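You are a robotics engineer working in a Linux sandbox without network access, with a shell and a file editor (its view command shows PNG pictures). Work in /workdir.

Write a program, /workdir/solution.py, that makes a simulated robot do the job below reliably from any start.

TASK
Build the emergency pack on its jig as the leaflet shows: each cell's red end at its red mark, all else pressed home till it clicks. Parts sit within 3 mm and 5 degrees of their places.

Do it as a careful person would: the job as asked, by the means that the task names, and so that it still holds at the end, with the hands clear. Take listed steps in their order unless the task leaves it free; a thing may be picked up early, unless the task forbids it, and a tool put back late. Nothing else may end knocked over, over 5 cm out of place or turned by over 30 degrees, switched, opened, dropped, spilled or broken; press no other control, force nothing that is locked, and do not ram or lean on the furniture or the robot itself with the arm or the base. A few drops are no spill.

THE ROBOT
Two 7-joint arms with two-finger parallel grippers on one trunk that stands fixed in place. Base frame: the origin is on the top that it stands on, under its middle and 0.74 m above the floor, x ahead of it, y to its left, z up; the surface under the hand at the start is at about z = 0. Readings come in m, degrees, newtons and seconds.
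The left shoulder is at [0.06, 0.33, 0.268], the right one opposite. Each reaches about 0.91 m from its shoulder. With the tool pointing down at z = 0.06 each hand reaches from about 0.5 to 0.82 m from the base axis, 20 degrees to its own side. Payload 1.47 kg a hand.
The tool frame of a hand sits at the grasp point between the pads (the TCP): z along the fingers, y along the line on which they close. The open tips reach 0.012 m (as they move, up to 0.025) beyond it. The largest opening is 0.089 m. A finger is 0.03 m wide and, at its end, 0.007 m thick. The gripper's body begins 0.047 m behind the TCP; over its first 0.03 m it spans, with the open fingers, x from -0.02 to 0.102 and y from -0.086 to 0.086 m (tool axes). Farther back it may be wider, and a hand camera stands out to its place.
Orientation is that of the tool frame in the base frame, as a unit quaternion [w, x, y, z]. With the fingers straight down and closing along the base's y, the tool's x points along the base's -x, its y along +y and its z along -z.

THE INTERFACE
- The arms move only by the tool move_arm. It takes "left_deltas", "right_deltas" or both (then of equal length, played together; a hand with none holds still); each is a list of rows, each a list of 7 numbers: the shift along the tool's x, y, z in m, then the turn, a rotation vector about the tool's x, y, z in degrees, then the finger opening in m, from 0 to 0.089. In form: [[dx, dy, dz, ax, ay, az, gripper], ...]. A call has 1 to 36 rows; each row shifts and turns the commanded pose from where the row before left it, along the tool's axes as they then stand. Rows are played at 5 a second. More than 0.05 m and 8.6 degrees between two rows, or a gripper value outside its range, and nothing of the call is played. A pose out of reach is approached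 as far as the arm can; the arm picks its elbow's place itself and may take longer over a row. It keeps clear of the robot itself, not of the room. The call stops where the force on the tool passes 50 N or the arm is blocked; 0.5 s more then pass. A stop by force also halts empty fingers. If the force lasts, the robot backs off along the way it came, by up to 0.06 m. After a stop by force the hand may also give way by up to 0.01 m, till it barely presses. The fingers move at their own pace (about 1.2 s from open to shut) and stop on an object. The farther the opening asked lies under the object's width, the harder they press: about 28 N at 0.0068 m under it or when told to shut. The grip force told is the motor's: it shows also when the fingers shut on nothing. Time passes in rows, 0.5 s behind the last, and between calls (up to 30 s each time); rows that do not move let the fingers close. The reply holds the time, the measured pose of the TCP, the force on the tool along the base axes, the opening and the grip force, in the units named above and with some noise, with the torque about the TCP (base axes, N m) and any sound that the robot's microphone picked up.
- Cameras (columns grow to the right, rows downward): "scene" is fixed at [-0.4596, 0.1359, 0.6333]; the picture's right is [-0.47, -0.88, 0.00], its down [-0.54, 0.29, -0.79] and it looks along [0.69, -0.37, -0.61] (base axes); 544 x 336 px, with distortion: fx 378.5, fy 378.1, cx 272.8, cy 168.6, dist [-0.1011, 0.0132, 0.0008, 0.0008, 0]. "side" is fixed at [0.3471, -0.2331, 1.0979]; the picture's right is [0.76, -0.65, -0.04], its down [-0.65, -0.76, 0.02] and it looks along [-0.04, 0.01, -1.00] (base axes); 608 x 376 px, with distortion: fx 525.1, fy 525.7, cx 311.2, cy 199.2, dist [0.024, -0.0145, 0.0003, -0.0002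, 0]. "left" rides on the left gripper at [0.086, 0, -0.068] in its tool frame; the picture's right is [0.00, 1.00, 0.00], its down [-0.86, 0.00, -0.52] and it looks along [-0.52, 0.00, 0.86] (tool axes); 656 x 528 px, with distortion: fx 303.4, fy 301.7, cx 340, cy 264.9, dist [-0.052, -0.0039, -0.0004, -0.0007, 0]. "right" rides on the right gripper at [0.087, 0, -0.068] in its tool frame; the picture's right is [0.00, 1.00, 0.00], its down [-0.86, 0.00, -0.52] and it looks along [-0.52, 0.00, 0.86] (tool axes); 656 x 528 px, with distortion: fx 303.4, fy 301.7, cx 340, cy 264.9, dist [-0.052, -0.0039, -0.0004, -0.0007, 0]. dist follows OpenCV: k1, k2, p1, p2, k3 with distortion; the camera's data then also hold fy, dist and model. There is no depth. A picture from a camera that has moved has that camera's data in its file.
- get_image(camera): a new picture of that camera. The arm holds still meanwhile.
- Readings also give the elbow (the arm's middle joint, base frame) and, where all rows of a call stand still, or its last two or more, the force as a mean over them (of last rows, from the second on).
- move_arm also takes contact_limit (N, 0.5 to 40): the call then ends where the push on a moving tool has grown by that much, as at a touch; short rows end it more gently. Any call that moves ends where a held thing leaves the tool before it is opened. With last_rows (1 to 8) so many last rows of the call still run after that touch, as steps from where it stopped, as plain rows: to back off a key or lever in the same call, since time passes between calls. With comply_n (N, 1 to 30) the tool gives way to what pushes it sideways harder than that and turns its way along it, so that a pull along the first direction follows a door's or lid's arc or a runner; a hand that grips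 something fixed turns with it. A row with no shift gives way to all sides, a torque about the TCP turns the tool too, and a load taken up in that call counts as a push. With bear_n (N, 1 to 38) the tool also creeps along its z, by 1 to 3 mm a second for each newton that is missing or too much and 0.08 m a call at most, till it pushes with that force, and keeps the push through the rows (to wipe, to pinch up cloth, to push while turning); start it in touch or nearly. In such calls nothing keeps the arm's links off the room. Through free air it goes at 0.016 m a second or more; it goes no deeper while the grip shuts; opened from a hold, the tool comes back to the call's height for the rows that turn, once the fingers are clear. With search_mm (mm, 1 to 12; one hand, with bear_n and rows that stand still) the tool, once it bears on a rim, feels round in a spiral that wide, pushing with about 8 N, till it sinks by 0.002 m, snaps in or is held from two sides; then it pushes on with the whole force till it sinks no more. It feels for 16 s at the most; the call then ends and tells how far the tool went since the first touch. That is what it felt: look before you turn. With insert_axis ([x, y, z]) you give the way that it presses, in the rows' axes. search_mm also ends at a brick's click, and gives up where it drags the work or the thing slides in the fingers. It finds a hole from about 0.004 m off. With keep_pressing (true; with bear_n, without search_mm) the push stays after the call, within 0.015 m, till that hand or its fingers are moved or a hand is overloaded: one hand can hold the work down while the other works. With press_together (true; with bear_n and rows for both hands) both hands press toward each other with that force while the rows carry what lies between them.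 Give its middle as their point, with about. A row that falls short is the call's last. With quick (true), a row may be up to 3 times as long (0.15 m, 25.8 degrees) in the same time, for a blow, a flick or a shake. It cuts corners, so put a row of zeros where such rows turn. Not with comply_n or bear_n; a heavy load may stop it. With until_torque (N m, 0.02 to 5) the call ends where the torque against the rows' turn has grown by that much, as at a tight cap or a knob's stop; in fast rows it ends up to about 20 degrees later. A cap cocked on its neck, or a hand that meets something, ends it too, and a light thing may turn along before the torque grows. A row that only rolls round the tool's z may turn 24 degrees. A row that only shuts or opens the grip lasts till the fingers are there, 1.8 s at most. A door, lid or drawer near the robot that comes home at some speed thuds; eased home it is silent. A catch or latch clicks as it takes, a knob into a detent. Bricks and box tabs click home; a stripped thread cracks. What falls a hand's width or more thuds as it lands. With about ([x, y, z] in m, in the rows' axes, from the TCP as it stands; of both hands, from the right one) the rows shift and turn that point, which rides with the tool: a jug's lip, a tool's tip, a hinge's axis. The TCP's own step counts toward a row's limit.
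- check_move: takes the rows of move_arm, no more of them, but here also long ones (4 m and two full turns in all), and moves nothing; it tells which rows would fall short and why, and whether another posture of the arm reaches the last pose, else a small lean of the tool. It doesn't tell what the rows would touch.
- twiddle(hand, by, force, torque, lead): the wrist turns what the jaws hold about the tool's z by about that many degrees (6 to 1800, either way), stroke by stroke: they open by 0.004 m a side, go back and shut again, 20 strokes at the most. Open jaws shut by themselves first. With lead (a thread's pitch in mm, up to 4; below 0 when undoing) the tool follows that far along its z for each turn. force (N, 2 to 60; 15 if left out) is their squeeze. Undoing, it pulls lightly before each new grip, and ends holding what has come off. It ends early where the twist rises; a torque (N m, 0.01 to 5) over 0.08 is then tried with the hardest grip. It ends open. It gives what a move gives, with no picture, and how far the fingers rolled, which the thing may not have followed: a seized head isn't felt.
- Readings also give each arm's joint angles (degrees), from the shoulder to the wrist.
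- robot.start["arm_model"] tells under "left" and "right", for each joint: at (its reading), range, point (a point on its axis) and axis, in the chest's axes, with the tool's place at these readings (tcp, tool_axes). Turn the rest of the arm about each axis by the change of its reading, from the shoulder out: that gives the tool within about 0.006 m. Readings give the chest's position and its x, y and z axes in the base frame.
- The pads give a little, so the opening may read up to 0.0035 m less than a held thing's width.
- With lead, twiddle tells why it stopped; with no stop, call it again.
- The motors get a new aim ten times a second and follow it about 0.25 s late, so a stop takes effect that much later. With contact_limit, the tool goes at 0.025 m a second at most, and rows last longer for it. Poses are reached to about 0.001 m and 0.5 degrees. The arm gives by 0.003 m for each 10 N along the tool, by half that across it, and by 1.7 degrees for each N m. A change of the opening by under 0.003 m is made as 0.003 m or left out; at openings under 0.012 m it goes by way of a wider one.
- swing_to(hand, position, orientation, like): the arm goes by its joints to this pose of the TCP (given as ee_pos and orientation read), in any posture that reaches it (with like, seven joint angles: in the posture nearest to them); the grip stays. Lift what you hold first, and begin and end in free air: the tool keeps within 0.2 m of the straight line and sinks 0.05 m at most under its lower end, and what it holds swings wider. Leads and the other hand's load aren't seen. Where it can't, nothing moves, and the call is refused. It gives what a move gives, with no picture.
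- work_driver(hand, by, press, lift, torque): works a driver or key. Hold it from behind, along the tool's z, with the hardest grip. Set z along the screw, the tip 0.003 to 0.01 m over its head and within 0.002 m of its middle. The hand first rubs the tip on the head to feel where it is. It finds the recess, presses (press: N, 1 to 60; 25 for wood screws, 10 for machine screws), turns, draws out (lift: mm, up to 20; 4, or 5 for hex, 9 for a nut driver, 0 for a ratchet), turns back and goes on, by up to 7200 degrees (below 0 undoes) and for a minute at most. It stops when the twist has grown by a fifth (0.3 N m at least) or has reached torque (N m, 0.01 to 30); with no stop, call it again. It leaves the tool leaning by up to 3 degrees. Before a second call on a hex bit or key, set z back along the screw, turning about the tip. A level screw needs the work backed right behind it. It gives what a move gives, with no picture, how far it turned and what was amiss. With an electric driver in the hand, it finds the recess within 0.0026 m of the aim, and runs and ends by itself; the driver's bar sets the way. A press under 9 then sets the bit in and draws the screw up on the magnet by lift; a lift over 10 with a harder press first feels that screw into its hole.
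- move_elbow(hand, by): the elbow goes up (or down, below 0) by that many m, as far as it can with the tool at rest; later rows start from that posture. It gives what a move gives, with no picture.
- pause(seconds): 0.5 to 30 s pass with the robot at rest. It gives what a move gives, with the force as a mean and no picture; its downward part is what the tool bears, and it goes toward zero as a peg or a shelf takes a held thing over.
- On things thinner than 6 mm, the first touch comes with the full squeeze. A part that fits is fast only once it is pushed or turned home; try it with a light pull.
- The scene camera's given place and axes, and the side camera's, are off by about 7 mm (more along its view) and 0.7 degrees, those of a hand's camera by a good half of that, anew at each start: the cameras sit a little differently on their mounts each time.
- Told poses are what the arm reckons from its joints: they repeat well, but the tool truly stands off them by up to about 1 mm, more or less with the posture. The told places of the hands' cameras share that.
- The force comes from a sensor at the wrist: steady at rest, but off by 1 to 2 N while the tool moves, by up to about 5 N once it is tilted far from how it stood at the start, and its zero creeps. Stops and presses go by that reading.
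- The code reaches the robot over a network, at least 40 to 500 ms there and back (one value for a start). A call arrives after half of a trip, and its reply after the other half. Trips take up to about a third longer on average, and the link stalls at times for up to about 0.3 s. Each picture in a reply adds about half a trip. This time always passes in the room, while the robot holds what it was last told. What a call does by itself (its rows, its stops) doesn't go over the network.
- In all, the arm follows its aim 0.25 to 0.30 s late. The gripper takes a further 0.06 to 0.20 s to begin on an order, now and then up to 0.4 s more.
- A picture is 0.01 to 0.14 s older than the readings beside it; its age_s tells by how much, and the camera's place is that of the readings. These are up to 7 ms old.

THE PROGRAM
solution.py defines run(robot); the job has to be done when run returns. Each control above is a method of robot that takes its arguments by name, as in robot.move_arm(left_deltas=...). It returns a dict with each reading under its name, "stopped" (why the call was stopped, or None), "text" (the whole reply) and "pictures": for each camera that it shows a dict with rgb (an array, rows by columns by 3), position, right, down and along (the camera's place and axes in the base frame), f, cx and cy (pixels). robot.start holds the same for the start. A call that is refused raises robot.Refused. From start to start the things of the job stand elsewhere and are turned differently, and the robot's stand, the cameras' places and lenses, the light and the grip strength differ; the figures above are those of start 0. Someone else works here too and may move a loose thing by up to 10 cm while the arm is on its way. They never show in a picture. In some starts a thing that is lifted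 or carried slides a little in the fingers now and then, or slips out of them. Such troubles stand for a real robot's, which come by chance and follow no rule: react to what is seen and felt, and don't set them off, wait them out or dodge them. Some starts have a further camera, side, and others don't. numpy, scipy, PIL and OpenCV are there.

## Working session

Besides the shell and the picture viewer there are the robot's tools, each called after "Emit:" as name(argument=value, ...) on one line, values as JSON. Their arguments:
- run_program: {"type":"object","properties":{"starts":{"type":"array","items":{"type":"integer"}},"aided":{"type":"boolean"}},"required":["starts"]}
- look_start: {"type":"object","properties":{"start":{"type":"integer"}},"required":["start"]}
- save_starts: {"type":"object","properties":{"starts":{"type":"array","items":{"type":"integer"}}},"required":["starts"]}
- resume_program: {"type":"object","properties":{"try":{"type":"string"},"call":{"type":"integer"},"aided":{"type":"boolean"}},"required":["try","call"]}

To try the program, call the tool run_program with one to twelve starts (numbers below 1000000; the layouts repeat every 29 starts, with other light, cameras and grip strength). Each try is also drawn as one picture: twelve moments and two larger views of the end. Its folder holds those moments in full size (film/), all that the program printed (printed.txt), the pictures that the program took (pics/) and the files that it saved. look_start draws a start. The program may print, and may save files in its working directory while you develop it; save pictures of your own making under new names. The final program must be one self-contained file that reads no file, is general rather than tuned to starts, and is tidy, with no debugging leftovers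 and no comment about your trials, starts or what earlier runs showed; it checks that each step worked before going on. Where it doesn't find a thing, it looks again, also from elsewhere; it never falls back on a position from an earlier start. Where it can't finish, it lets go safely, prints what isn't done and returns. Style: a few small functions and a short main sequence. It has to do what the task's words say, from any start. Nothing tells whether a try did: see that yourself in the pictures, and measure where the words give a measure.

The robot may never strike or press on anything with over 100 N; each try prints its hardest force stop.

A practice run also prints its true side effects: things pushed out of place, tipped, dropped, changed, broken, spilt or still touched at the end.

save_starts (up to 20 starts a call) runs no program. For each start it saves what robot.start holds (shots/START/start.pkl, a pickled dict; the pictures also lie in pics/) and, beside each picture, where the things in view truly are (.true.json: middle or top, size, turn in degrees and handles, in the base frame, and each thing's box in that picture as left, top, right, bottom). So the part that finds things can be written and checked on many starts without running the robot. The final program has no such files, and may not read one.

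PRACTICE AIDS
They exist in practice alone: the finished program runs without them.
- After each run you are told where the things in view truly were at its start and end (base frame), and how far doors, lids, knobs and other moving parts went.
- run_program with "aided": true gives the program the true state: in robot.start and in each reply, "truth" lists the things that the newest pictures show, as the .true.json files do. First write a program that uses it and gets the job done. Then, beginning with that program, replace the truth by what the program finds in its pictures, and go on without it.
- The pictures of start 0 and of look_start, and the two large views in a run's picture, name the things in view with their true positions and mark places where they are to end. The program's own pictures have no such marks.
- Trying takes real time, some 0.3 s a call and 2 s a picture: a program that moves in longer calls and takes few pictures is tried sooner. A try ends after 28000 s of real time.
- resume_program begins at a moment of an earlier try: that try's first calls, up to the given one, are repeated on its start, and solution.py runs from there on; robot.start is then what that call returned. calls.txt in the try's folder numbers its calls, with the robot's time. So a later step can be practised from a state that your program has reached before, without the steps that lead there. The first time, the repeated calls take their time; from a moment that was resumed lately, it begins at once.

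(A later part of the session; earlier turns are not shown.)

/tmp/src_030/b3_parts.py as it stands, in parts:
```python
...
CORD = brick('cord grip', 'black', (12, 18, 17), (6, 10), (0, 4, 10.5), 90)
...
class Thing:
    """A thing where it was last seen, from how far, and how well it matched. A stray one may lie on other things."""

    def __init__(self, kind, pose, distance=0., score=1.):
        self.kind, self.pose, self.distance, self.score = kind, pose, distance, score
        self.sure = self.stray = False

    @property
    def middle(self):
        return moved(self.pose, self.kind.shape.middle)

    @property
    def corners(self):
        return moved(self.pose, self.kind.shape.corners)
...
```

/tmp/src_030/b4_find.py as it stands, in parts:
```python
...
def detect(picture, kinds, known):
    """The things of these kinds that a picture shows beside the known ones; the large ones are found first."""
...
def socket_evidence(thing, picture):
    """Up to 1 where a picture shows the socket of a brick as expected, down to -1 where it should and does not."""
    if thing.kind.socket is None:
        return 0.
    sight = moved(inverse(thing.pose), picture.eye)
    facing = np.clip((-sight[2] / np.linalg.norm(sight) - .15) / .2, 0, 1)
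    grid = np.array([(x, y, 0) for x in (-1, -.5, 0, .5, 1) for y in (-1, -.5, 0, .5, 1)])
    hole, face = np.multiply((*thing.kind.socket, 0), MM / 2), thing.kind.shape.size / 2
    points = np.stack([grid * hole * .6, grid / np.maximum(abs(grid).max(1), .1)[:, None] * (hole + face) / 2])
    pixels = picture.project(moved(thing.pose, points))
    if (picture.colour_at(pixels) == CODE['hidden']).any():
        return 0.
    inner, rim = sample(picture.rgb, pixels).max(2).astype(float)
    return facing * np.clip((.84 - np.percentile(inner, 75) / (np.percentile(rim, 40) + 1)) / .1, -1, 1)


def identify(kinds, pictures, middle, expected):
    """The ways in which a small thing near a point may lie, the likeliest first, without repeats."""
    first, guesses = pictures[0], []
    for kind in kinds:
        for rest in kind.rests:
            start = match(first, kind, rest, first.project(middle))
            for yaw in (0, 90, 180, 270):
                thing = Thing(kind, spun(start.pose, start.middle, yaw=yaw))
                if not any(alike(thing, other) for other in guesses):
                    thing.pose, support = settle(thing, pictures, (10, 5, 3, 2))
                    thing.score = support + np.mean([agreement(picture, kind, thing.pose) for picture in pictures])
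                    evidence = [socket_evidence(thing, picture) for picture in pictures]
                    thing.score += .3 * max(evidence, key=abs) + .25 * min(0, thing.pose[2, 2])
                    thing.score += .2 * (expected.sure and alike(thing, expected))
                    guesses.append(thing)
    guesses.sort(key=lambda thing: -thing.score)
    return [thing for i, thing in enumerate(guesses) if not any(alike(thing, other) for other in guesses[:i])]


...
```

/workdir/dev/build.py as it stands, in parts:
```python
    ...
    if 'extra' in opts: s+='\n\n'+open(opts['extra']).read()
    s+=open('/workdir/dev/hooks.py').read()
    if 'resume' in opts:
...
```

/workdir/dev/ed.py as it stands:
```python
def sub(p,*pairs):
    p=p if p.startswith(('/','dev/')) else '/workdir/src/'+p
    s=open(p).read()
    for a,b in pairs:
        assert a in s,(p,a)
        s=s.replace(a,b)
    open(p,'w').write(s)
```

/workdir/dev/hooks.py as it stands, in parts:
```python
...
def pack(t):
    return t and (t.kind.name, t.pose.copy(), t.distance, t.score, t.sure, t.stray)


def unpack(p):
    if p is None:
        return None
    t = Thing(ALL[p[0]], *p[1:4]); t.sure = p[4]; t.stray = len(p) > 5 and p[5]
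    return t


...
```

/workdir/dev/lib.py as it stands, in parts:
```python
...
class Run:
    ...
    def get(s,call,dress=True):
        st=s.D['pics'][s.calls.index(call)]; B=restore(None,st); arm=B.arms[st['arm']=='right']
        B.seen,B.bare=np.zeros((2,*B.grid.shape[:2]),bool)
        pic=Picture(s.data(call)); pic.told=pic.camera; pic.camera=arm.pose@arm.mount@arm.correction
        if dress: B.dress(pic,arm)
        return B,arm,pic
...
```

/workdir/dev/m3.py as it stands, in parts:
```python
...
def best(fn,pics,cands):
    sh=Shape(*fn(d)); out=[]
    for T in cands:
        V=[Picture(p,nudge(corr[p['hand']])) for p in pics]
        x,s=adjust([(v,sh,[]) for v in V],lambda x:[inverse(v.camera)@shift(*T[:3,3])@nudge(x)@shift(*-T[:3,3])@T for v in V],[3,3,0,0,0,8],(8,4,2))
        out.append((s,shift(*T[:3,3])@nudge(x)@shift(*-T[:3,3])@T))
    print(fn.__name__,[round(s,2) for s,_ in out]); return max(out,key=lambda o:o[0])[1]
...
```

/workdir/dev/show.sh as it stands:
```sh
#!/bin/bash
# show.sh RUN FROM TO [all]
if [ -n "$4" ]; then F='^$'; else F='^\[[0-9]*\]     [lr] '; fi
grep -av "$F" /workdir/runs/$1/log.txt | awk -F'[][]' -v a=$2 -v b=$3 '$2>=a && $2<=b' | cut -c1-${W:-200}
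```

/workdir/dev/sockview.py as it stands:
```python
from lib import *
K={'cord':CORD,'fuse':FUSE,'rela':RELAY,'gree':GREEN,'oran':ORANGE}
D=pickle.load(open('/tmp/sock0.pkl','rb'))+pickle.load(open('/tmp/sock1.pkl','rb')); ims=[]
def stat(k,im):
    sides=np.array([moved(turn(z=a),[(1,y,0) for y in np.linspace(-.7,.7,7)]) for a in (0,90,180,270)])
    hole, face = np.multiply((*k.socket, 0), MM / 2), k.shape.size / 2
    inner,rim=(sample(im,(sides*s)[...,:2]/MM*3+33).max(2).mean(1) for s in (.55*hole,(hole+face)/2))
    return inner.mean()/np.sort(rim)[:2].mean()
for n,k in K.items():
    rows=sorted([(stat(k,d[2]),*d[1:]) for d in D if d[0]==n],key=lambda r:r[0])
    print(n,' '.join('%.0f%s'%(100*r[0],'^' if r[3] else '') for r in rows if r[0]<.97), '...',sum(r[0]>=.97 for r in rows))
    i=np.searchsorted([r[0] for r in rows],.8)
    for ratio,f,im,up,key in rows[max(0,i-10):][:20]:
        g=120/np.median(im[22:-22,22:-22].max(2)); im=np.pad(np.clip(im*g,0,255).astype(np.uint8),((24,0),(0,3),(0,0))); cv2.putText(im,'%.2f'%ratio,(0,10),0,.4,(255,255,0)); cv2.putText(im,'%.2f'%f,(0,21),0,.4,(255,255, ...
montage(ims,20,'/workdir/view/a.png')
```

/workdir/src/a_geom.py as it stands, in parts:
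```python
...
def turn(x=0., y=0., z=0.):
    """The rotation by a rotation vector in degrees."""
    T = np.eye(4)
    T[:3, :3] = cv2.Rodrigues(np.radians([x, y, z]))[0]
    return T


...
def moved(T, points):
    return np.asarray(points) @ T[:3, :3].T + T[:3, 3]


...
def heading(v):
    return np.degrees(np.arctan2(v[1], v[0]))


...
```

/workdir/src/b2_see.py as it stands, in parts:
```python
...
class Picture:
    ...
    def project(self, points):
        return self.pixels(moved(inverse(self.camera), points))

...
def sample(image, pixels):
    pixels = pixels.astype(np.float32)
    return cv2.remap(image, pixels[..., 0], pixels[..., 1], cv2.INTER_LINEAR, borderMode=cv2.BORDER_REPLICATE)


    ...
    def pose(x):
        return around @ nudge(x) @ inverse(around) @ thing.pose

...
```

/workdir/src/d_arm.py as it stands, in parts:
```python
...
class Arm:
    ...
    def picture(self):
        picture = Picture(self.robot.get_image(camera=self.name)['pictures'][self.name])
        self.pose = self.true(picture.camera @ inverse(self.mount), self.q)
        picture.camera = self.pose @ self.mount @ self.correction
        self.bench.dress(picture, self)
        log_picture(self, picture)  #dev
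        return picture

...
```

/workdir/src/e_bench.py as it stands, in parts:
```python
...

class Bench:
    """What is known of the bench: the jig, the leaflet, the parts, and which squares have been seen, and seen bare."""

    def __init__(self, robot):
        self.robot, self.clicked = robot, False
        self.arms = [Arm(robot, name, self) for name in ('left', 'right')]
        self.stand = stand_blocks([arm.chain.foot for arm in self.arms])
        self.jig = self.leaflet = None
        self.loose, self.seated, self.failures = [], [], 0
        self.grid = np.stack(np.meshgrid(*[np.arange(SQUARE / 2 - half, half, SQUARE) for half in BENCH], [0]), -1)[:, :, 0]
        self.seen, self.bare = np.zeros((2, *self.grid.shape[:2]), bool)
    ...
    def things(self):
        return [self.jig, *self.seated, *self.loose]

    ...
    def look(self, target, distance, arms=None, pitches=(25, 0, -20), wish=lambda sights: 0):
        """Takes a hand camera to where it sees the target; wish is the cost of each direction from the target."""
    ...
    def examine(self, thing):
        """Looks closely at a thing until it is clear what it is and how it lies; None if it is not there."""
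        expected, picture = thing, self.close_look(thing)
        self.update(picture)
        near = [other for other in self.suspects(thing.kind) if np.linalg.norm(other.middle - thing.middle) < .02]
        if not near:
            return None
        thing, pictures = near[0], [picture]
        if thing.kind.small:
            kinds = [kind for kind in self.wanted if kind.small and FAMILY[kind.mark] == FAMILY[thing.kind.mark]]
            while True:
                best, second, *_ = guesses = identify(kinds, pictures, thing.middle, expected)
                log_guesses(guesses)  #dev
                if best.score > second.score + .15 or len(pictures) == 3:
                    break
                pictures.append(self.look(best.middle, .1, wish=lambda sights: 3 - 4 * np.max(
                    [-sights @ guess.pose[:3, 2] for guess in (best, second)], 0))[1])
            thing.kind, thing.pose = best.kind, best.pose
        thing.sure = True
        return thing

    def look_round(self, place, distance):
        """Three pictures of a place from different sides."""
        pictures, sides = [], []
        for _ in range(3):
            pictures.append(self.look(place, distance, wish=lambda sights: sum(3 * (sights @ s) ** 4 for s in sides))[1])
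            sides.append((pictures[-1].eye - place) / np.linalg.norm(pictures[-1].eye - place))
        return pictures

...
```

View /workdir/view/a.png

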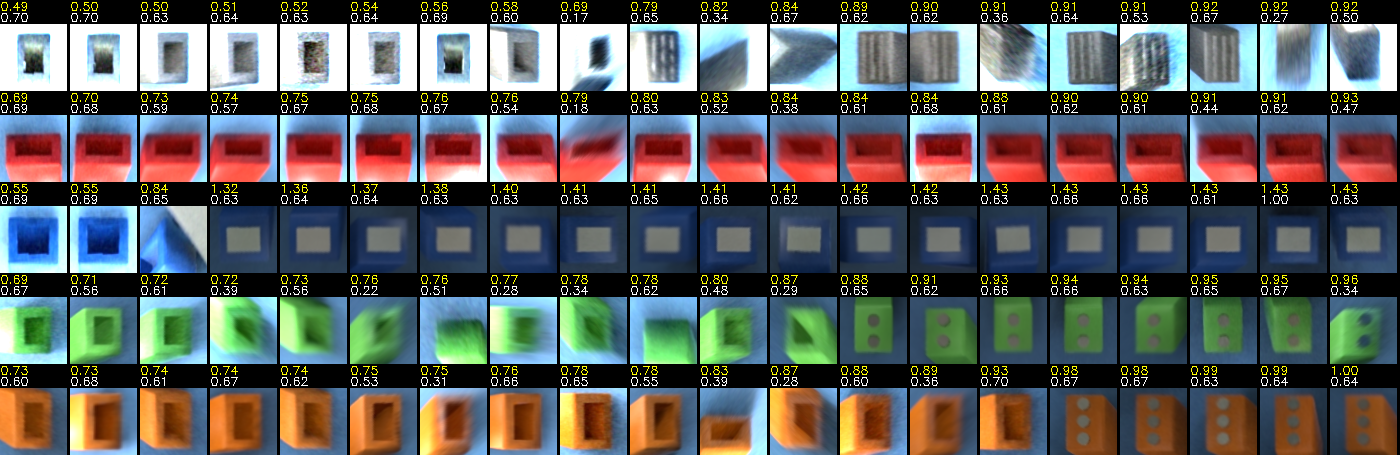

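```bash
cd /workdir; export PYTHONPATH=$PYTHONPATH:/workdir/dev; sed -i 's/np.sort(rim)\[:2\].mean()/np.median(rim)/' dev/sockview.py; python3 dev/sockview.py; ./r <<'E'
from ed import *
sub('b4_find.py',('''"""Up to 1 where a picture''','''"""Up to 2 where a picture'''),
('''    grid = np.array([(x, y, 0) for x in (-1, -.5, 0, .5, 1) for y in (-1, -.5, 0, .5, 1)])
''','''    sides = np.array([moved(turn(z=yaw), np.linspace((1, -.7, 0), (1, .7, 0), 7)) for yaw in (0, 90, 180, 270)])
'''),
('''    points = np.stack([grid * hole * .6, grid / np.maximum(abs(grid).max(1), .1)[:, None] * (hole + face) / 2])
    pixels = picture.project(moved(thing.pose, points))
''','''    pixels = picture.project(moved(thing.pose, np.r_[sides * hole * .55, sides * (hole + face) / 2]))
'''),
('''    inner, rim = sample(picture.rgb, pixels).max(2).astype(float)
    return facing * np.clip((.84 - np.percentile(inner, 75) / (np.percentile(rim, 40) + 1)) / .1, -1, 1)
''','''    inner, rim = sample(picture.rgb, pixels).max(2).mean(1).reshape(2, 4)
    dimming = .7 if thing.kind is CORD else .86
    return facing * np.clip((dimming - inner.mean() / (np.median(rim) + .1)) / .1, -1, 2)
'''),
('''thing.score += .2 * (expected.sure''','''thing.score += expected.lead * (expected.sure'''))
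sub('b3_parts.py',('''    """A thing where it was last seen, from how far, and how well it matched. A stray one may lie on other things."""
''','''    """A thing where it was last seen, from how far, and how well it matched.

    A sure one has been examined, and this way of lying matched best by lead. A stray one may lie on other things.
    """
'''),('''        self.sure = self.stray = False
''','''        self.sure, self.lead, self.stray = False, 0., False
'''))
sub('e_bench.py',('''                pictures.append(self.look(best.middle, .1, wish=lambda sights: 3 - 4 * np.max(
                    [-sights @ guess.pose[:3, 2] for guess in (best, second)], 0))[1])
            thing.kind, thing.pose = best.kind, best.pose
''','''                bottoms = -np.array([best.pose[:3, 2], second.pose[:3, 2]])
                pictures.append(self.look(best.middle, .1, wish=lambda sights: (
                    3 - 4 * (sights @ bottoms.T).max(1) + sameness(sights, best.middle, pictures)))[1])
            thing.kind, thing.pose, thing.lead = best.kind, best.pose, min(.2, best.score - second.score)
'''),
('''        pictures, sides = [], []
        for _ in range(3):
            pictures.append(self.look(place, distance, wish=lambda sights: sum(3 * (sights @ s) ** 4 for s in sides))[1])
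            sides.append((pictures[-1].eye - place) / np.linalg.norm(pictures[-1].eye - place))
''','''        pictures = []
        for _ in range(3):
            pictures.append(self.look(place, distance, wish=lambda sights: sameness(sights, place, pictures))[1])
'''),
('''

class Bench:''','''

def sameness(sights, target, pictures):
    """A cost for directions from a target that are like those of earlier pictures."""
    return sum(3 * (sights @ (picture.eye - target) / np.linalg.norm(picture.eye - target)) ** 4 for picture in pictures)


class Bench:'''))
E
./r <<'E'
from lib import *
R=Run(31,20)
for c in (298,318,371,425,489,515,518,537,572,595,650,656,675):
    B,arm,pic=R.get(c); t=min(detect(pic,[CORD],[B.jig,*B.seated]),key=lambda t:t.distance)
    print(c,' '.join(f"{t.score:.2f}/{t.pose[2,2]:.0f}/{heading(t.pose[:,2]):.0f}" for t in identify([CORD],[pic],t.middle,t)[:4]))
E
```

```text
cord 4^ 7^ 15^ 16 17 20 20 20 21^ 21^ 22 22 23^ 24 24 24^ 24^ 24 24 25 25^ 25^ 26^ 26^ 26^ 26^ 27^ 27 27 28^ 28 30 31^ 33 34 34 37 37 37 38 39 40 41 42 43 46 46 48 49 50 52 56 64 66 69 69 77 77 78 79 80 81 83 83^ 84^ 84^ 84 84 84 84 85 85 85 86^ 86 86 86 86 86 86 86 86 87 87 87 87^ 87 87 88 88 88 88 88 88^ 88 88 89 89 89^ 90 90^ 90^ 90 90 90^ 90 90 91 91 91^ 91^ 91^ 91 92^ 92 93 93 93 93 93^ 94^ 94 94 94^ 94 95 95 95 95^ 96^ 96^ 96^ 96 96 96^ 96 97 97^ ... 31
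fuse 35^ 39 48 53 54 59 60 60 64 64 65 65 65 66 67 69 71 73 74 75 76 77 80 81 82 82 90 ... 38
rela 47 47 71 ... 46
gree 33^ 33^ 46^ 49 49 49 52 52 53 55 56 58 58 59 60 62 62 62 66 68 68 69 69 71 77 79 80 81 81^ 82 86^ 86 87 88 88^ 89 89 89^ 89^ 90^ 90^ 91^ 91^ 91 91^ 93^ 94 95 95 96^ 96 96^ 96^ 96 97^ ... 18
oran 28^ 30^ 32^ 33^ 36^ 41^ 46^ 53 57 61 62 63 63 64 65 65 65 66 67 67 68 70 78 78 80 84 88 88 89 89 90^ 91 92^ 92^ 92 92 93^ 93 93 93^ 93^ 93 93^ 95 95 95 96 96 96^ 96^ 96^ 96 96 97^ 97^ ... 35
298 1.40/0/-104 1.37/0/76 1.24/0/-16 1.16/0/74
318 1.77/-1/37 1.35/1/0 1.33/0/37 1.25/0/-144
371 1.79/-1/38 1.38/1/0 1.37/0/39 1.34/-1/154
425 1.82/-1/-145 1.42/1/0 1.35/0/35 1.15/0/128
489 1.85/-1/38 1.48/-1/154 1.46/1/0 1.40/0/37
515 1.31/0/-9 1.23/0/-100 1.13/0/-99 1.09/1/0
518 1.44/0/171 1.42/0/-9 1.35/0/81 1.08/0/168
537 1.42/1/0 1.38/0/70 1.12/0/-112 1.09/1/0
572 1.26/0/-74 1.25/1/0 1.11/0/106 1.06/0/135
595 1.82/-1/-132 1.45/1/0 1.36/0/-131 1.35/0/-41
650 1.48/0/137 1.40/0/-43 1.39/0/-132 1.14/0/48
656 1.50/0/138 1.42/0/48 1.36/0/-131 1.28/1/0
675 1.46/0/-36 1.37/0/144 1.34/1/0 1.34/0/-38
```

```bash
cd /workdir; export PYTHONPATH=$PYTHONPATH:/workdir/dev; sed -i 's/inner.mean()\/np.median(rim)/inner.mean()\/np.sort(rim)[1]/' dev/sockview.py; python3 dev/sockview.py; cat runs/031_start26/printed.txt; W=170 dev/show.sh 031_start26 483 606 | grep -v -E 'stray|things|parent|aim|guess'
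```

```text
cord 4^ 7^ 16^ 17 17 20 21^ 21^ 22 23 23 24 24 24^ 24^ 25^ 25 25 25^ 26^ 26^ 26^ 26 26^ 27^ 27 27 28^ 29^ 29 31 32^ 32 35 35 36 38 40 40 41 41 43 43 43 45 46 48 50 51 51 56 65 69 74 79 80 83 85 86^ 86 86^ 86 86 87^ 87^ 87 88 88 89 89 89 89 90 90 90^ 90 90^ 90 91 91 91 91 91 91 91^ 91 91 92 92^ 92 93 93 93 93 93 93^ 93 94 94 94 94 94 95 95 95 95 96^ 96^ 96 96^ 97^ ... 58
fuse 35^ 41 48 53 55 59 61 64 64 66 66 66 66 70 71 73 75 76 78 78 82 82 83 83 84 85 93 ... 38
rela 47 49 81 ... 46
gree 33^ 34^ 47^ 49 51 51 53 53 57 58 59 60 62 62 63 63 67 68 70 70 71 72 72 77 80 84 85 85 86^ 89 89^ 91 92^ 92^ 93^ 93^ 93^ 93^ 94^ 94 94 97^ ... 31
oran 29^ 31^ 33^ 33^ 37^ 41^ 47^ 55 60 63 66 67 67 67 68 68 68 68 70 70 77 78 81 81 85 89 89 89 92^ 93^ 94 95^ 95 95^ 95 96 96 96^ 96^ ... 51
Trying again: the cell slipped out of the fingers.
Trying again: the cell slipped out of the fingers.
The pack is built.
calls 713 t 1136.1 cpu 55
[483] sits [-0.39  1.07 -0.35 -0.19 -0.06 -0.14] [-0.08 -0.12 -0.68  0.14  0.85  0.29] 0.86 [0.21]
[483] truth yellow cell [-0.29  1.05 -0.2 ] yaw -86.0 -86.39 tilt 11
[483] STATE 9 cell t 770.8 cpu 36.77
[487] plan cell move left 0.49 at [ 244.76 -140.61   14.95] pitch -0.0 [218.28  53.3   -0.05]
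[491] over cell [0.55 0.44] 0.75 [0.88]
[492] truth yellow cell [0.31 0.16 0.05] yaw -87.0 -86.97 tilt 9
[504] plan cell seat left 0.0 at [217.51  55.93  11.45] pitch -0.0 
[509] over cell [0.75 0.44] 0.92 [0.91]
[510] truth yellow cell [ 0.38 -0.67  0.55] yaw -111.0 -111.34 tilt 19
[516] hold [-0.53 -0.81  0.11] [ 0.    0.   -0.06] 0.73
[519] touch [-0.44  0.5  -3.72]
[520] home [-0.17 -0.39 -0.62] [ 0.11  0.48 -0.22]
[522] hold [-0.52 -0.07 -0.81] [-0.    0.    0.12] 0.61
[522] engaged [-0.63  1.99  1.38]
[529] top touch [ 0.22 -0.52 -1.53]
[530] top height 1.33
[533] STATE 10 cell t 856.1 cpu 40.32
[536] plan cell seat left 0.0 at [ 250.67 -236.36   14.95] pitch -0.0 
[540] over cell [0.44 0.29] 0.71 [0.87]
[541] truth yellow cell [0.38 0.79 0.05] yaw -87.0 -86.34 tilt 9
[545] SWING left [ 1.17  1.41  0.1  -2.16  0.07  0.39  1.19] stopped (left hand): the held thing left the tool; the commanded pose is now the measured one
[545] FAILURE 1 the cell slipped out of the fingers
[553] located cell [ 329.69 -107.71   10.48] from seat [ 79.92 -24.04 -14.72] [ -0.25   0.03 -12.55] 1.16 False
[553] truth yellow cell [ 0.31 -0.29  0.52] yaw -99.0 -98.94 tilt 56
[559] located cell [ 329.48 -107.56   10.84] from seat [ 79.77 -24.19 -14.36] [  0.02  -0.   -12.52] 0.86 False
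[559] truth yellow cell [ 0.52 -0.44  0.16] yaw -99.0 -98.91 tilt 56
[559] plan cell move left 1.41 at [ 329.48 -107.56   10.84] pitch -20.0 [218.28  53.29  -0.04]
[563] over cell [0.5  0.52] 0.35 [0.06]
[564] truth yellow cell [ 0.23 -0.03  0.16] yaw -99.0 -98.39 tilt 56
[568] SWING left [-5.28  3.8   5.01 -5.42 -0.26  1.37 -0.61] stopped (left hand): the held thing left the tool; the commanded pose is now the measured one
[568] FAILURE 2 the cell slipped out of the fingers
[576] located cell [260.26 -20.41  10.59] from seat [-11.57 -87.84 -14.61] [ -0.27   0.03 -12.68] 1.18 False
[576] truth yellow cell [-0.26  0.41  1.41] yaw -99.0 -99.07 tilt 56
[578] plan cell seat left 0.58 at [259.72 -20.32  11.45] pitch -0.0 
[582] over cell [0.59 0.41] 0.89 [0.81]
[583] truth yellow cell [-0.22  0.64  0.55] yaw -99.0 -98.73 tilt 56
[588] hold [0.07 0.35 0.18] [-0.   -0.   -0.21] 0.81
[591] touch [-0.59  0.12 -3.68]
[592] home [ 0.19 -1.04 -0.48] [0.09 0.46 0.01]
[594] hold [ 0.21  0.19 -2.15] [ 0.   -0.   -0.03] 0.48
[594] engaged [0.28 0.61 2.66]
[601] top touch [-0.09 -0.07 -1.03]
[602] top height 0.94
[605] STATE 11 lid t 971.9 cpu 50.61
```

```bash
cd /workdir; ./r <<'E'
from ed import *
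sub('b4_find.py',('dimming = .7 if thing.kind is CORD else .86','dimming = .68 if thing.kind is CORD else .87'),('(np.median(rim) + .1)','(np.sort(rim)[1] + .1)'))
sub('dev/hooks.py',('t.sure, t.stray)','t.sure, t.stray, t.lead)'),('t.stray = len(p) > 5 and p[5]','t.stray = len(p) > 5 and p[5]; t.lead = p[6] if len(p) > 6 else .2'))
E
python3 dev/build.py maxfail=6 resume=031_start24:621
```

```text
2180 lines
```

Emit:
resume_program(try="031_start24", call=621, aided=true)

```text
start 24: the program ran to its end; ended at 1190 s after 135 calls; force stops 0; side effects: none; picture: runs/035_start24/film.png
truly, at the start (base frame, m): white pack case middle [0.33, -0.27, 0.008], turned -37.0 degrees; charger board middle [0.206, 0.033, 0.01], turned 143.0 degrees; yellow cell middle [0.474, -0.388, 0.015], turned -39.0 degrees; yellow cell middle [0.511, -0.418, 0.015], turned -39.0 degrees; yellow cell middle [0.549, -0.448, 0.015], turned -39.0 degrees; blue relay middle [0.108, -0.054, 0.009], turned -24.0 degrees; red fuse middle [0.135, -0.138, 0.006], turned -67.0 degrees; orange mains terminal middle [0.074, -0.08, 0.007], turned 143.0 degrees; green lamp terminal middle [0.302, 0.077, 0.007], turned 80.0 degrees; cord grip middle [0.28, -0.336, 0.006], turned -109.0 degrees; cord grip middle [0.198, -0.148, 0.006], turned 30.0 degrees; long pack lid middle [0.632, -0.326, 0.015], turned -38.0 degrees; grey terminal cover middle [0.449, -0.574, 0.015], turned -16.0 degrees; red test button middle [0.446, -0.058, 0.007], turned -174.0 degrees; green charge lens middle [0.713, -0.266, 0.007], turned 177.0 degrees; emergency pack leaflet middle [0.603, -0.014, 0.133], turned -37.0 degrees
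truly, at the end (base frame, m): 
The pack is built.
calls 756 t 1190.5 cpu 12
```

```bash
cd /workdir; W=150 dev/show.sh 035_start24 600 760 | grep -v -E 'stray|things|parent|aim|guess'; ls runs | tail -3
```

```text
[621] STATE 10 cell t 0.0 cpu 1.27
[629] located cell [ 526.84 -611.54   10.72] from seat [ 288.55 -250.95  -14.48] [ -0.92   0.91 -89.21] 0.66 False
[631] plan cell seat right 0.0 at [ 525.91 -611.62   11.45] pitch -0.0 
[635] over cell [0.71 0.18] 0.83 [0.92]
[641] hold [-0.37  0.56  0.07] [-0.   0.  -0.1] 0.71
[644] touch [-0.08 -0.28 -2.27]
[645] home [ 0.77 -1.47 -0.47] [-0.01  0.25  0.05]
[647] hold [-0.05 -0.    0.09] [ 0.   -0.   -0.04] 0.65
[647] engaged [-0.34  0.28  0.73]
[651] sits [-0.23  0.48 -0.66  0.03 -0.16 -0.04] [-0.12 -0.14  1.44 -0.76  0.61  0.52] 0.73 [0.1]
[651] STATE 11 lid t 1041.0 cpu 5.1
[655] plan lid seat right 0.0 at [ 631.92 -326.15   15.  ] pitch -0.0 
[658] over lid [0.27 0.04] 0.8 [0.65]
[664] hold [-0.11 -0.3  14.1 ] [-0.    0.    0.14] 0.66
[666] hold [-0.1  -0.08  0.14] [ 0.    0.   -0.09] 0.82
[669] touch [-0.48 -0.48 -2.03]
[670] press 17 [-0.6  -0.64 -0.33] [ 0.46  0.31 -0.03]
[671] home [-0.54 -0.56 -0.33] [ 0.57  0.27 -0.03]
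[676] sits [-0.51  0.86 -0.62  0.11  0.06 -0.06] [-0.24 -0.4   0.17 -0.11  0.11 -0.02] 0.88 [0.08]
[676] STATE 12 cover t 1074.1 cpu 7.29
[679] plan cover seat right 0.0 at [ 448.96 -573.3    14.98] pitch -0.0 
[683] over cover [1.54 0.1 ] 0.47 [0.95]
[691] hold [-1.08  0.41  0.29] [-0.   -0.    0.48] 0.46
[694] touch [-0.33 -0.12 -6.78]
[695] press 10 [ 0.12 -0.21 -1.58] [0.24 0.09 0.27]
[696] press 17 [ 0.04 -0.15 -1.38] [0.46 0.02 0.27]
[697] press 17 [ 0.18 -0.13 -0.58] [0.24 0.09 0.12]
[698] home [ 0.18 -0.13 -0.58] [0.35 0.05 0.12]
[703] sits [-0.23  0.28 -0.63  0.11  0.06 -0.01] [-0.27 -0.44  0.43 -0.43 -1.26 -0.1 ] 0.79 [0.32]
[703] STATE 13 lens t 1115.0 cpu 8.77
[708] plan lens seat right 0.12 at [ 713.17 -266.32    6.9 ] pitch -0.0 
[712] over lens [0.31 0.  ] 0.88 [0.94]
[718] hold [0.02 0.28 0.18] [-0. -0.  0.] 0.4
[721] touch [-0.03  0.05 -1.78]
[722] press 17 [ 0.22 -0.28 -1.48] [0.45 0.23 0.08]
[723] press 24 [-0.14 -0.25 -0.28] [ 0.7   0.26 -0.03]
[724] home [-0.22 -0.19 -0.28] [ 0.7   0.26 -0.03]
[729] sits [-1.02  0.27 -0.65  0.35 -0.19 -0.08] [-0.05 -0.02 -0.56 -0.33  0.   -0.  ] 0.85 [0.1]
[729] STATE 14 button t 1151.2 cpu 10.35
[732] plan button seat right 0.73 at [445.75 -58.1    6.9 ] pitch -0.0 
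[737] over button [0.42 0.  ] 0.99 [0.88]
[744] hold [-0.18  0.25  0.19] [-0. -0.  0.] 0.7
[747] touch [ 0.03  0.11 -3.63]
[748] press 10 [-0.21  0.44 -0.33] [ 0.1   0.2  -0.11]
[749] home [-0.23  0.58 -0.33] [ 0.28  0.38 -0.11]
[754] sits [-0.69  0.12 -0.56  0.33 -0.2  -0.09] [-0.09 -0.09 -0.41 -0.33  0.19  0.  ] 0.89 [0.08]
[756] END t 1190.5 cpu 12.19
031_start27
031_start47
035_start24
```

View /workdir/runs/035_start24/film.png

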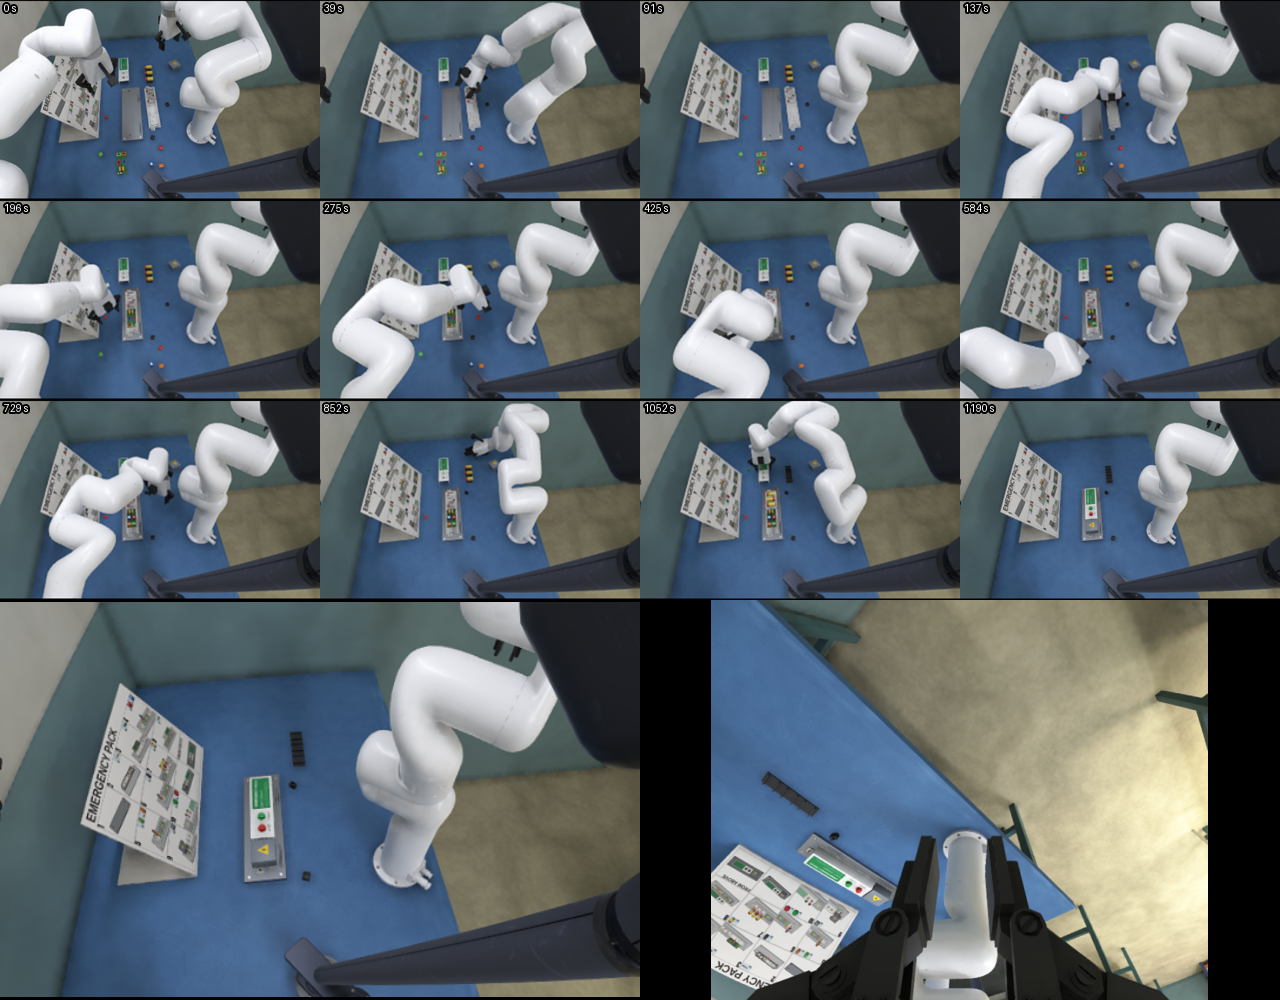

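```bash
cd /workdir; W=150 dev/show.sh 031_start24 407 561 | grep -v -E 'stray|things|parent|aim|guess'; echo; grep -a -h '\] hold' runs/0*/log.txt | sed 's/\[ */[/g' | awk '{gsub(/[][]/," "); if ($5>2.5||$5<-2.5||$3>2||$3<-2) printf "(%s %s %s m%s) ", $3,$4,$5,$9}'
```

```text
[407] sits [-0.12  0.15 -0.13  0.09  0.02 -0.  ] [-0.27  0.2  -0.04 -1.43  1.25 -0.5 ] 0.91 [0.13]
[407] truth orange mains terminal [ 0.04 -0.11  0.37] yaw 141.0 -38.63 tilt 1
[407] STATE 6 cord grip t 667.6 cpu 55.09
[411] plan cord grip move left 0.51 at [ 280.26 -335.79    6.  ] pitch -10.0 [ 312.17 -286.54    6.  ]
[415] over cord grip [0.65 0.03] 0.63 [1.01]
[416] truth cord grip [ 0.16 -0.71 -0.  ] yaw -109.0 -109.43 tilt 90
[429] plan cord grip tip left 0.31 at [ 311.99 -278.18    6.  ] pitch -15.0 [ 315.06 -318.93    1.01]
[434] over cord grip [0.8  0.05] 0.67 [0.9]
[435] truth cord grip [-0.23 -0.58 -0.  ] yaw 96.0 95.46 tilt 90
[439] REFUSED it found no way there; nothing moved [ 79.3  21.2 -16.4 102.6  16.   43.8 150.2] [ 81.47  52.02  -3.59 110.38  28.84 -46.89  -6.41]
[440] SWING left [ 0.62 -0.01 -0.81  0.01 -1.22  0.25  1.51] stopped (left hand): the held thing left the tool; the commanded pose is now the measured
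[440] FAILURE 4 the cord grip slipped out of the fingers
[449] located cord grip [ 447.7  -325.55    2.85] from seat [-261.46   65.6   -19.6 ] [   6.93    0.09 -120.35] 0.67 False
[449] truth cord grip [-2.7  -0.45  3.15] yaw -73.0 21.03 tilt 90
[456] plan cord grip tip left 1.13 at [ 197.55 -147.68    6.  ] pitch -15.0 [ 309.04 -326.61    1.01]
[460] over cord grip [0.59 0.26] 0.6 [1.]
[461] truth cord grip [-0.16 -0.31 -0.  ] yaw 30.0 30.28 tilt 90
[465] REFUSED it found no way there; nothing moved [ 70.6   6.1  -4.4 118.4  19.   55.2  85.6] [ 74.12  51.08  -1.03 112.58  11.22 -47.64  -2.76]
[477] plan cord grip seat left 0.49 at [ 309.02 -325.45    8.5 ] pitch -0.0 
[481] over cord grip [0.35 0.99] 0.61 [0.88]
[482] truth cord grip [ 0.32 -0.44  0.5 ] yaw 116.0 -64.3 tilt 0
[488] hold [ 0.15 -0.14  0.28] [-0.   -0.   -0.02] 0.84
[491] touch [-0.18 -0.28 -3.6 ]
[497] top touch [ 0.7  -0.3  -2.12]
[498] press 12 [ 1.05 -0.83 -0.72] [0.48 0.12 0.27]
[499] top height 0.52
[502] STATE 7 cord grip t 817.4 cpu 63.02
[511] plan cord grip tip right 1.23 at [ 445.01 -326.52    6.  ] pitch -15.0 [ 658.44 -531.91    1.01]
[515] over cord grip [0.93 0.33] 0.58 [0.91]
[516] truth cord grip [ 0.02  1.43 -0.  ] yaw -73.0 -72.35 tilt 90
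[520] REFUSED it found no way there; nothing moved [ -6.3  -7.4  -2.4 131.8  14.8  62.9  56.1] [ -36.91   41.21    0.37  102.4    84.5    60.55 -138.7
[534] plan cord grip seat right 0.0 at [ 657.8  -532.59    8.5 ] pitch -0.0 
[538] over cord grip [0.62 0.73] 0.52 [0.91]
[539] truth cord grip [-0.4   0.77  0.5 ] yaw -141.0 -140.93 tilt 0
[544] hold [0.13 0.22 0.24] [0.   0.   0.02] 0.83
[547] touch [-0.09  0.45 -3.63]
[553] top touch [-0.01  0.67 -2.05]
[554] press 12 [ 1.4   0.82 -1.75] [-0.11  0.2   0.19]
[555] press 20 [ 1.74  0.93 -1.55] [-0.12 -0.31  0.04]
[556] press 26 [ 1.73  1.07 -0.75] [-0.13 -0.82  0.19]
[557] top height 0.75
[560] STATE 8 cell t 907.8 cpu 66.21

(8.48 0.14 -7.86 m0.84) (-2.04 0.6 0.91 m0.86) (-2.35 0.93 1.8 m0.83) (3.89 -0.05 -3.63 m0.83) (-2.36 -0.03 1.21 m0.81) (-36.04 -0.23 43.46 m0.0) (6.41 -0.97 -6.42 m0.45) (-2.74 -0.2 3.22 m0.91) (2.55 -0.75 0. m0.69) (-0.73 -0.15 2.84 m0.82) (-2.55 0.48 2.39 m0.82) (-2.67 0.24 0. m0.41) (-2.27 0.17 -0.46 m0.41) (2.34 -0.24 0. m0.64) (-2.35 0.15 -0.8 m0.37) (2.57 0.64 0. m0.56) (-0.38 0.31 3.04 m0.81) (-3.85 -0.28 -2.35 m0.47) (-0.9 -0.77 3.41 m0.62) (-0.06 0.02 2.6 m0.0) (-0.26 -0.71 -5.85 m0.33) (-0.84 0.34 -8.76 m0.47) (5.01 0.4 -3.93 m0.42) (-0.05 -0. -5.06 m0.0) (-0.01 0.1 2.51 m0.7) (0.92 -0. -3.92 m0.52) (0.06 0.39 3.25 m0.75) (0.07 0.04 10.1 m0.85) (-0. 0.02 5. m0.87) (-0.24 1.61 7.09 m0.42) (-0.85 0.34 3.74 m0.72) (-0.11 -0.3 14.1 m0.66) 
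```

View /workdir/runs/031_start24/film.png

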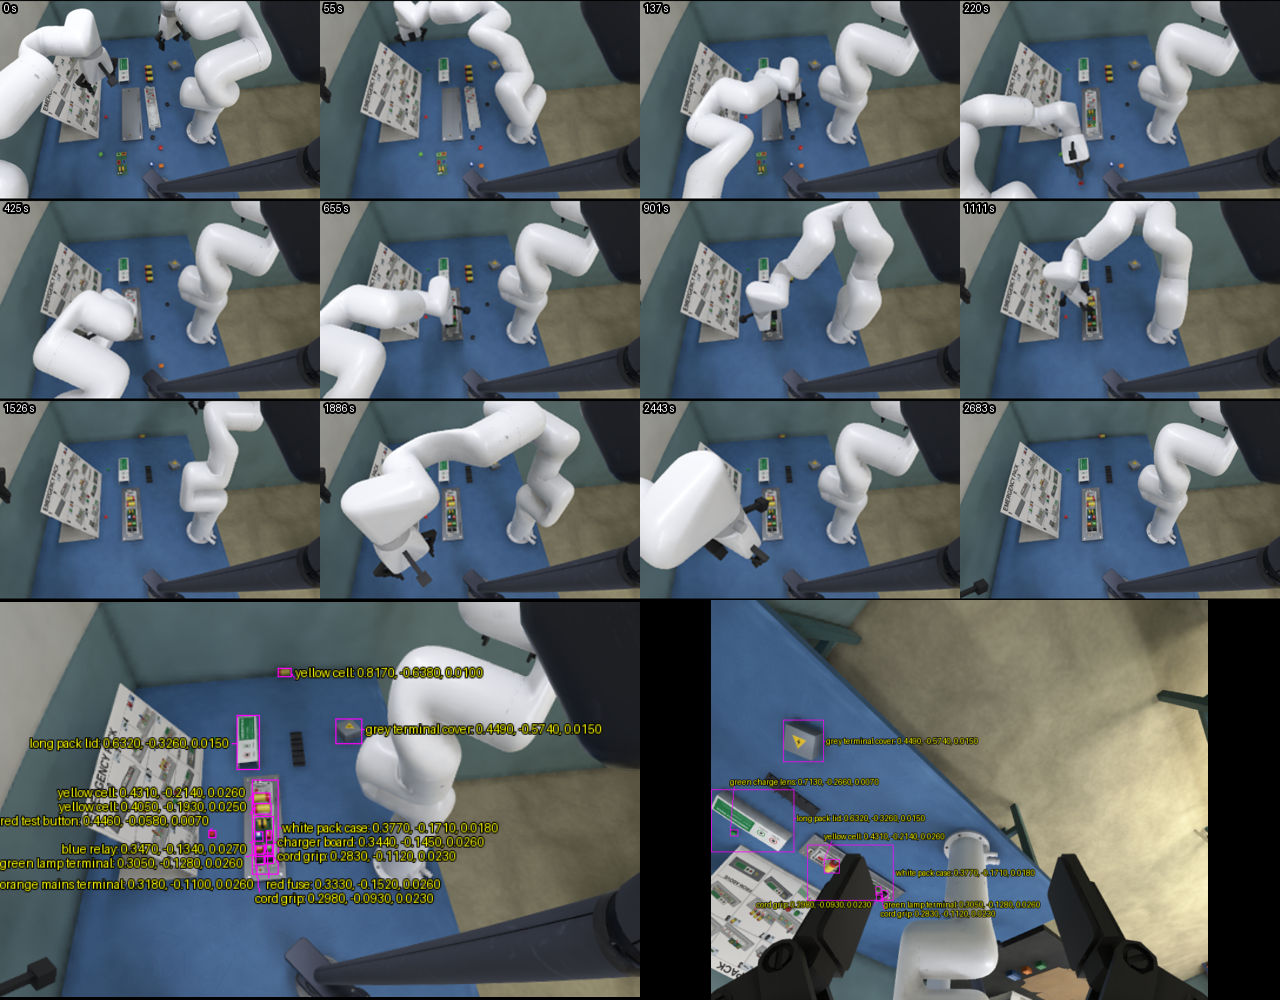

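```bash
cd /workdir; cat dev/build.py; sed -n '/^class Counted/,$p' dev/hooks.py
```

```text
"""build.py [final] [resume=RUN:CALL] [stop=N] [extra=file]"""
import sys,glob,pickle,zlib,base64,re
opts=dict((a.split('=')+[''])[:2] for a in sys.argv[1:])
s=''.join(open(f).read() for f in sorted(glob.glob('/workdir/src/*.py'))).rstrip()+'\n'
if 'final' in opts:
    s=''.join(l for l in s.splitlines(True) if not l.rstrip().endswith('#dev'))
else:
    if 'extra' in opts: s+='\n\n'+open(opts['extra']).read()
    s+=open('/workdir/dev/hooks.py').read()
    if 'resume' in opts:
        r,c=opts['resume'].split(':'); D=pickle.load(open(glob.glob(f'/workdir/runs/{r}*/dev.pkl')[0],'rb'))
        c=int(c)
        if c not in D['states']:
            g=D['states'][max(k for k in D['states'] if k<=c)] if any(k<=c for k in D['states']) else D['start']
            D['states'][c]=dict([p for p in D['pics'] if p['call']==c][0],seen=g['seen'],bare=g['bare'])
        s+=f"\nDEV['resume'] = {base64.b64encode(zlib.compress(pickle.dumps((int(c),D['states'][int(c)]))))!r}\n"
    if 'maxfail' in opts: s+=f"DEV['maxfail'] = {opts['maxfail']}\n"
    if 'top' in opts: s+=f"DEV['top'] = {opts['top'].split(',')}\n"
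    if 'drop' in opts: s+=f"DEV['drop'] = {opts['drop']!r}\n"
    if 'stop' in opts: s+=f"DEV['stop'] = {opts['stop']}\n"
compile(s,'solution.py','exec')
open('/workdir/solution.py','w').write(s); print(len(s.splitlines()),'lines')
class Counted:
    def __init__(self, robot):
        self.robot = robot

    def __getattr__(self, name):
        f = getattr(self.robot, name)
        if name in ('start', 'Refused'):
            return f

        def call(**k):
            reply = f(**k)
            DEV['calls'] += 1
            DEV['t'] = reply.get('time_s', DEV['t'])
            DEV['truth'] = reply.get('truth') or DEV['truth']
            return reply
        return call


_run, _prepare, _arm_init = run, prepare, Arm.__init__


def _init(self, robot, name, bench):
    self.chain_data = robot.start['arm_model'][name], np.array(robot.start['chest position'])
    _arm_init(self, robot, name, bench)


Arm.__init__ = _init


_Bench = Bench


def prepare(bench):
    if not DEV['resume']:
        _prepare(bench)


def Bench(robot):
    if DEV['resume']:
        DEV['calls'], s = pickle.loads(zlib.decompress(base64.b64decode(DEV['resume'])))
        DEV['start'] = s
        return restore(robot, s)
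    return _Bench(robot)


def run(robot):
    try:
        _run(Counted(robot))
    except SystemExit:
        pass
    except Exception:
        print(traceback.format_exc()); log(traceback.format_exc())
    log('END t', DEV['t'], 'cpu', time.process_time()); print('calls', DEV['calls'], 't', DEV['t'], 'cpu', round(time.process_time()))
    pickle.dump(DEV, open('dev.pkl', 'wb'))


_sits_well = sits_well


def sits_well(bench, picture, thing, parent):
    ok = _sits_well(bench, picture, thing, parent)
    log_truth(bench, thing)
    if thing.kind.name in DEV.get('top', []):
        DEV['top'].remove(thing.kind.name)
        return False
    return ok


_line_up = line_up


def line_up(bench, arm, step):
    n = len(bench.seated)
    mode = DEV.get('drop', '').ljust(15, '-')[n]
    if mode != '-' and n not in DEV.setdefault('dropped', []):
        DEV['dropped'].append(n)
        rng = np.random.default_rng(n + int(abs(bench.jig.pose[0, 3]) * 1e4))
        tool = bench.seat(step) @ inverse(arm.held)
        top = max(t.corners[:, 2].max() for t in (bench.jig, *bench.seated))
        height = top + .012 - bench.seat(step)[2, 3]
        hover(arm, tool, height)
        if mode == 'a':
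            arm.line(raised(tool, rng.uniform(step.kind.entry + .002, height)), .004)
        else:
            d = bench.jig.pose[:3, :3] @ (rng.uniform(-.04, .04), rng.uniform(-.035, .035), 0)
            arm.line(spun(raised(tool, height + rng.uniform(0, .012)), tool[:3, 3], d[0], d[1], rng.uniform(-25, 25)))
        load, arm.load = arm.load, None
        arm.grip(min(OPEN, arm.width + .02))
        log('DROP', mode, step.kind.name)
        load.pose, load.stray = arm.pose @ arm.held, True
        load.pose[2, 3] = .01
        bench.loose.append(load)
        raise Trouble('dropped for practice')
    return _line_up(bench, arm, step)
```

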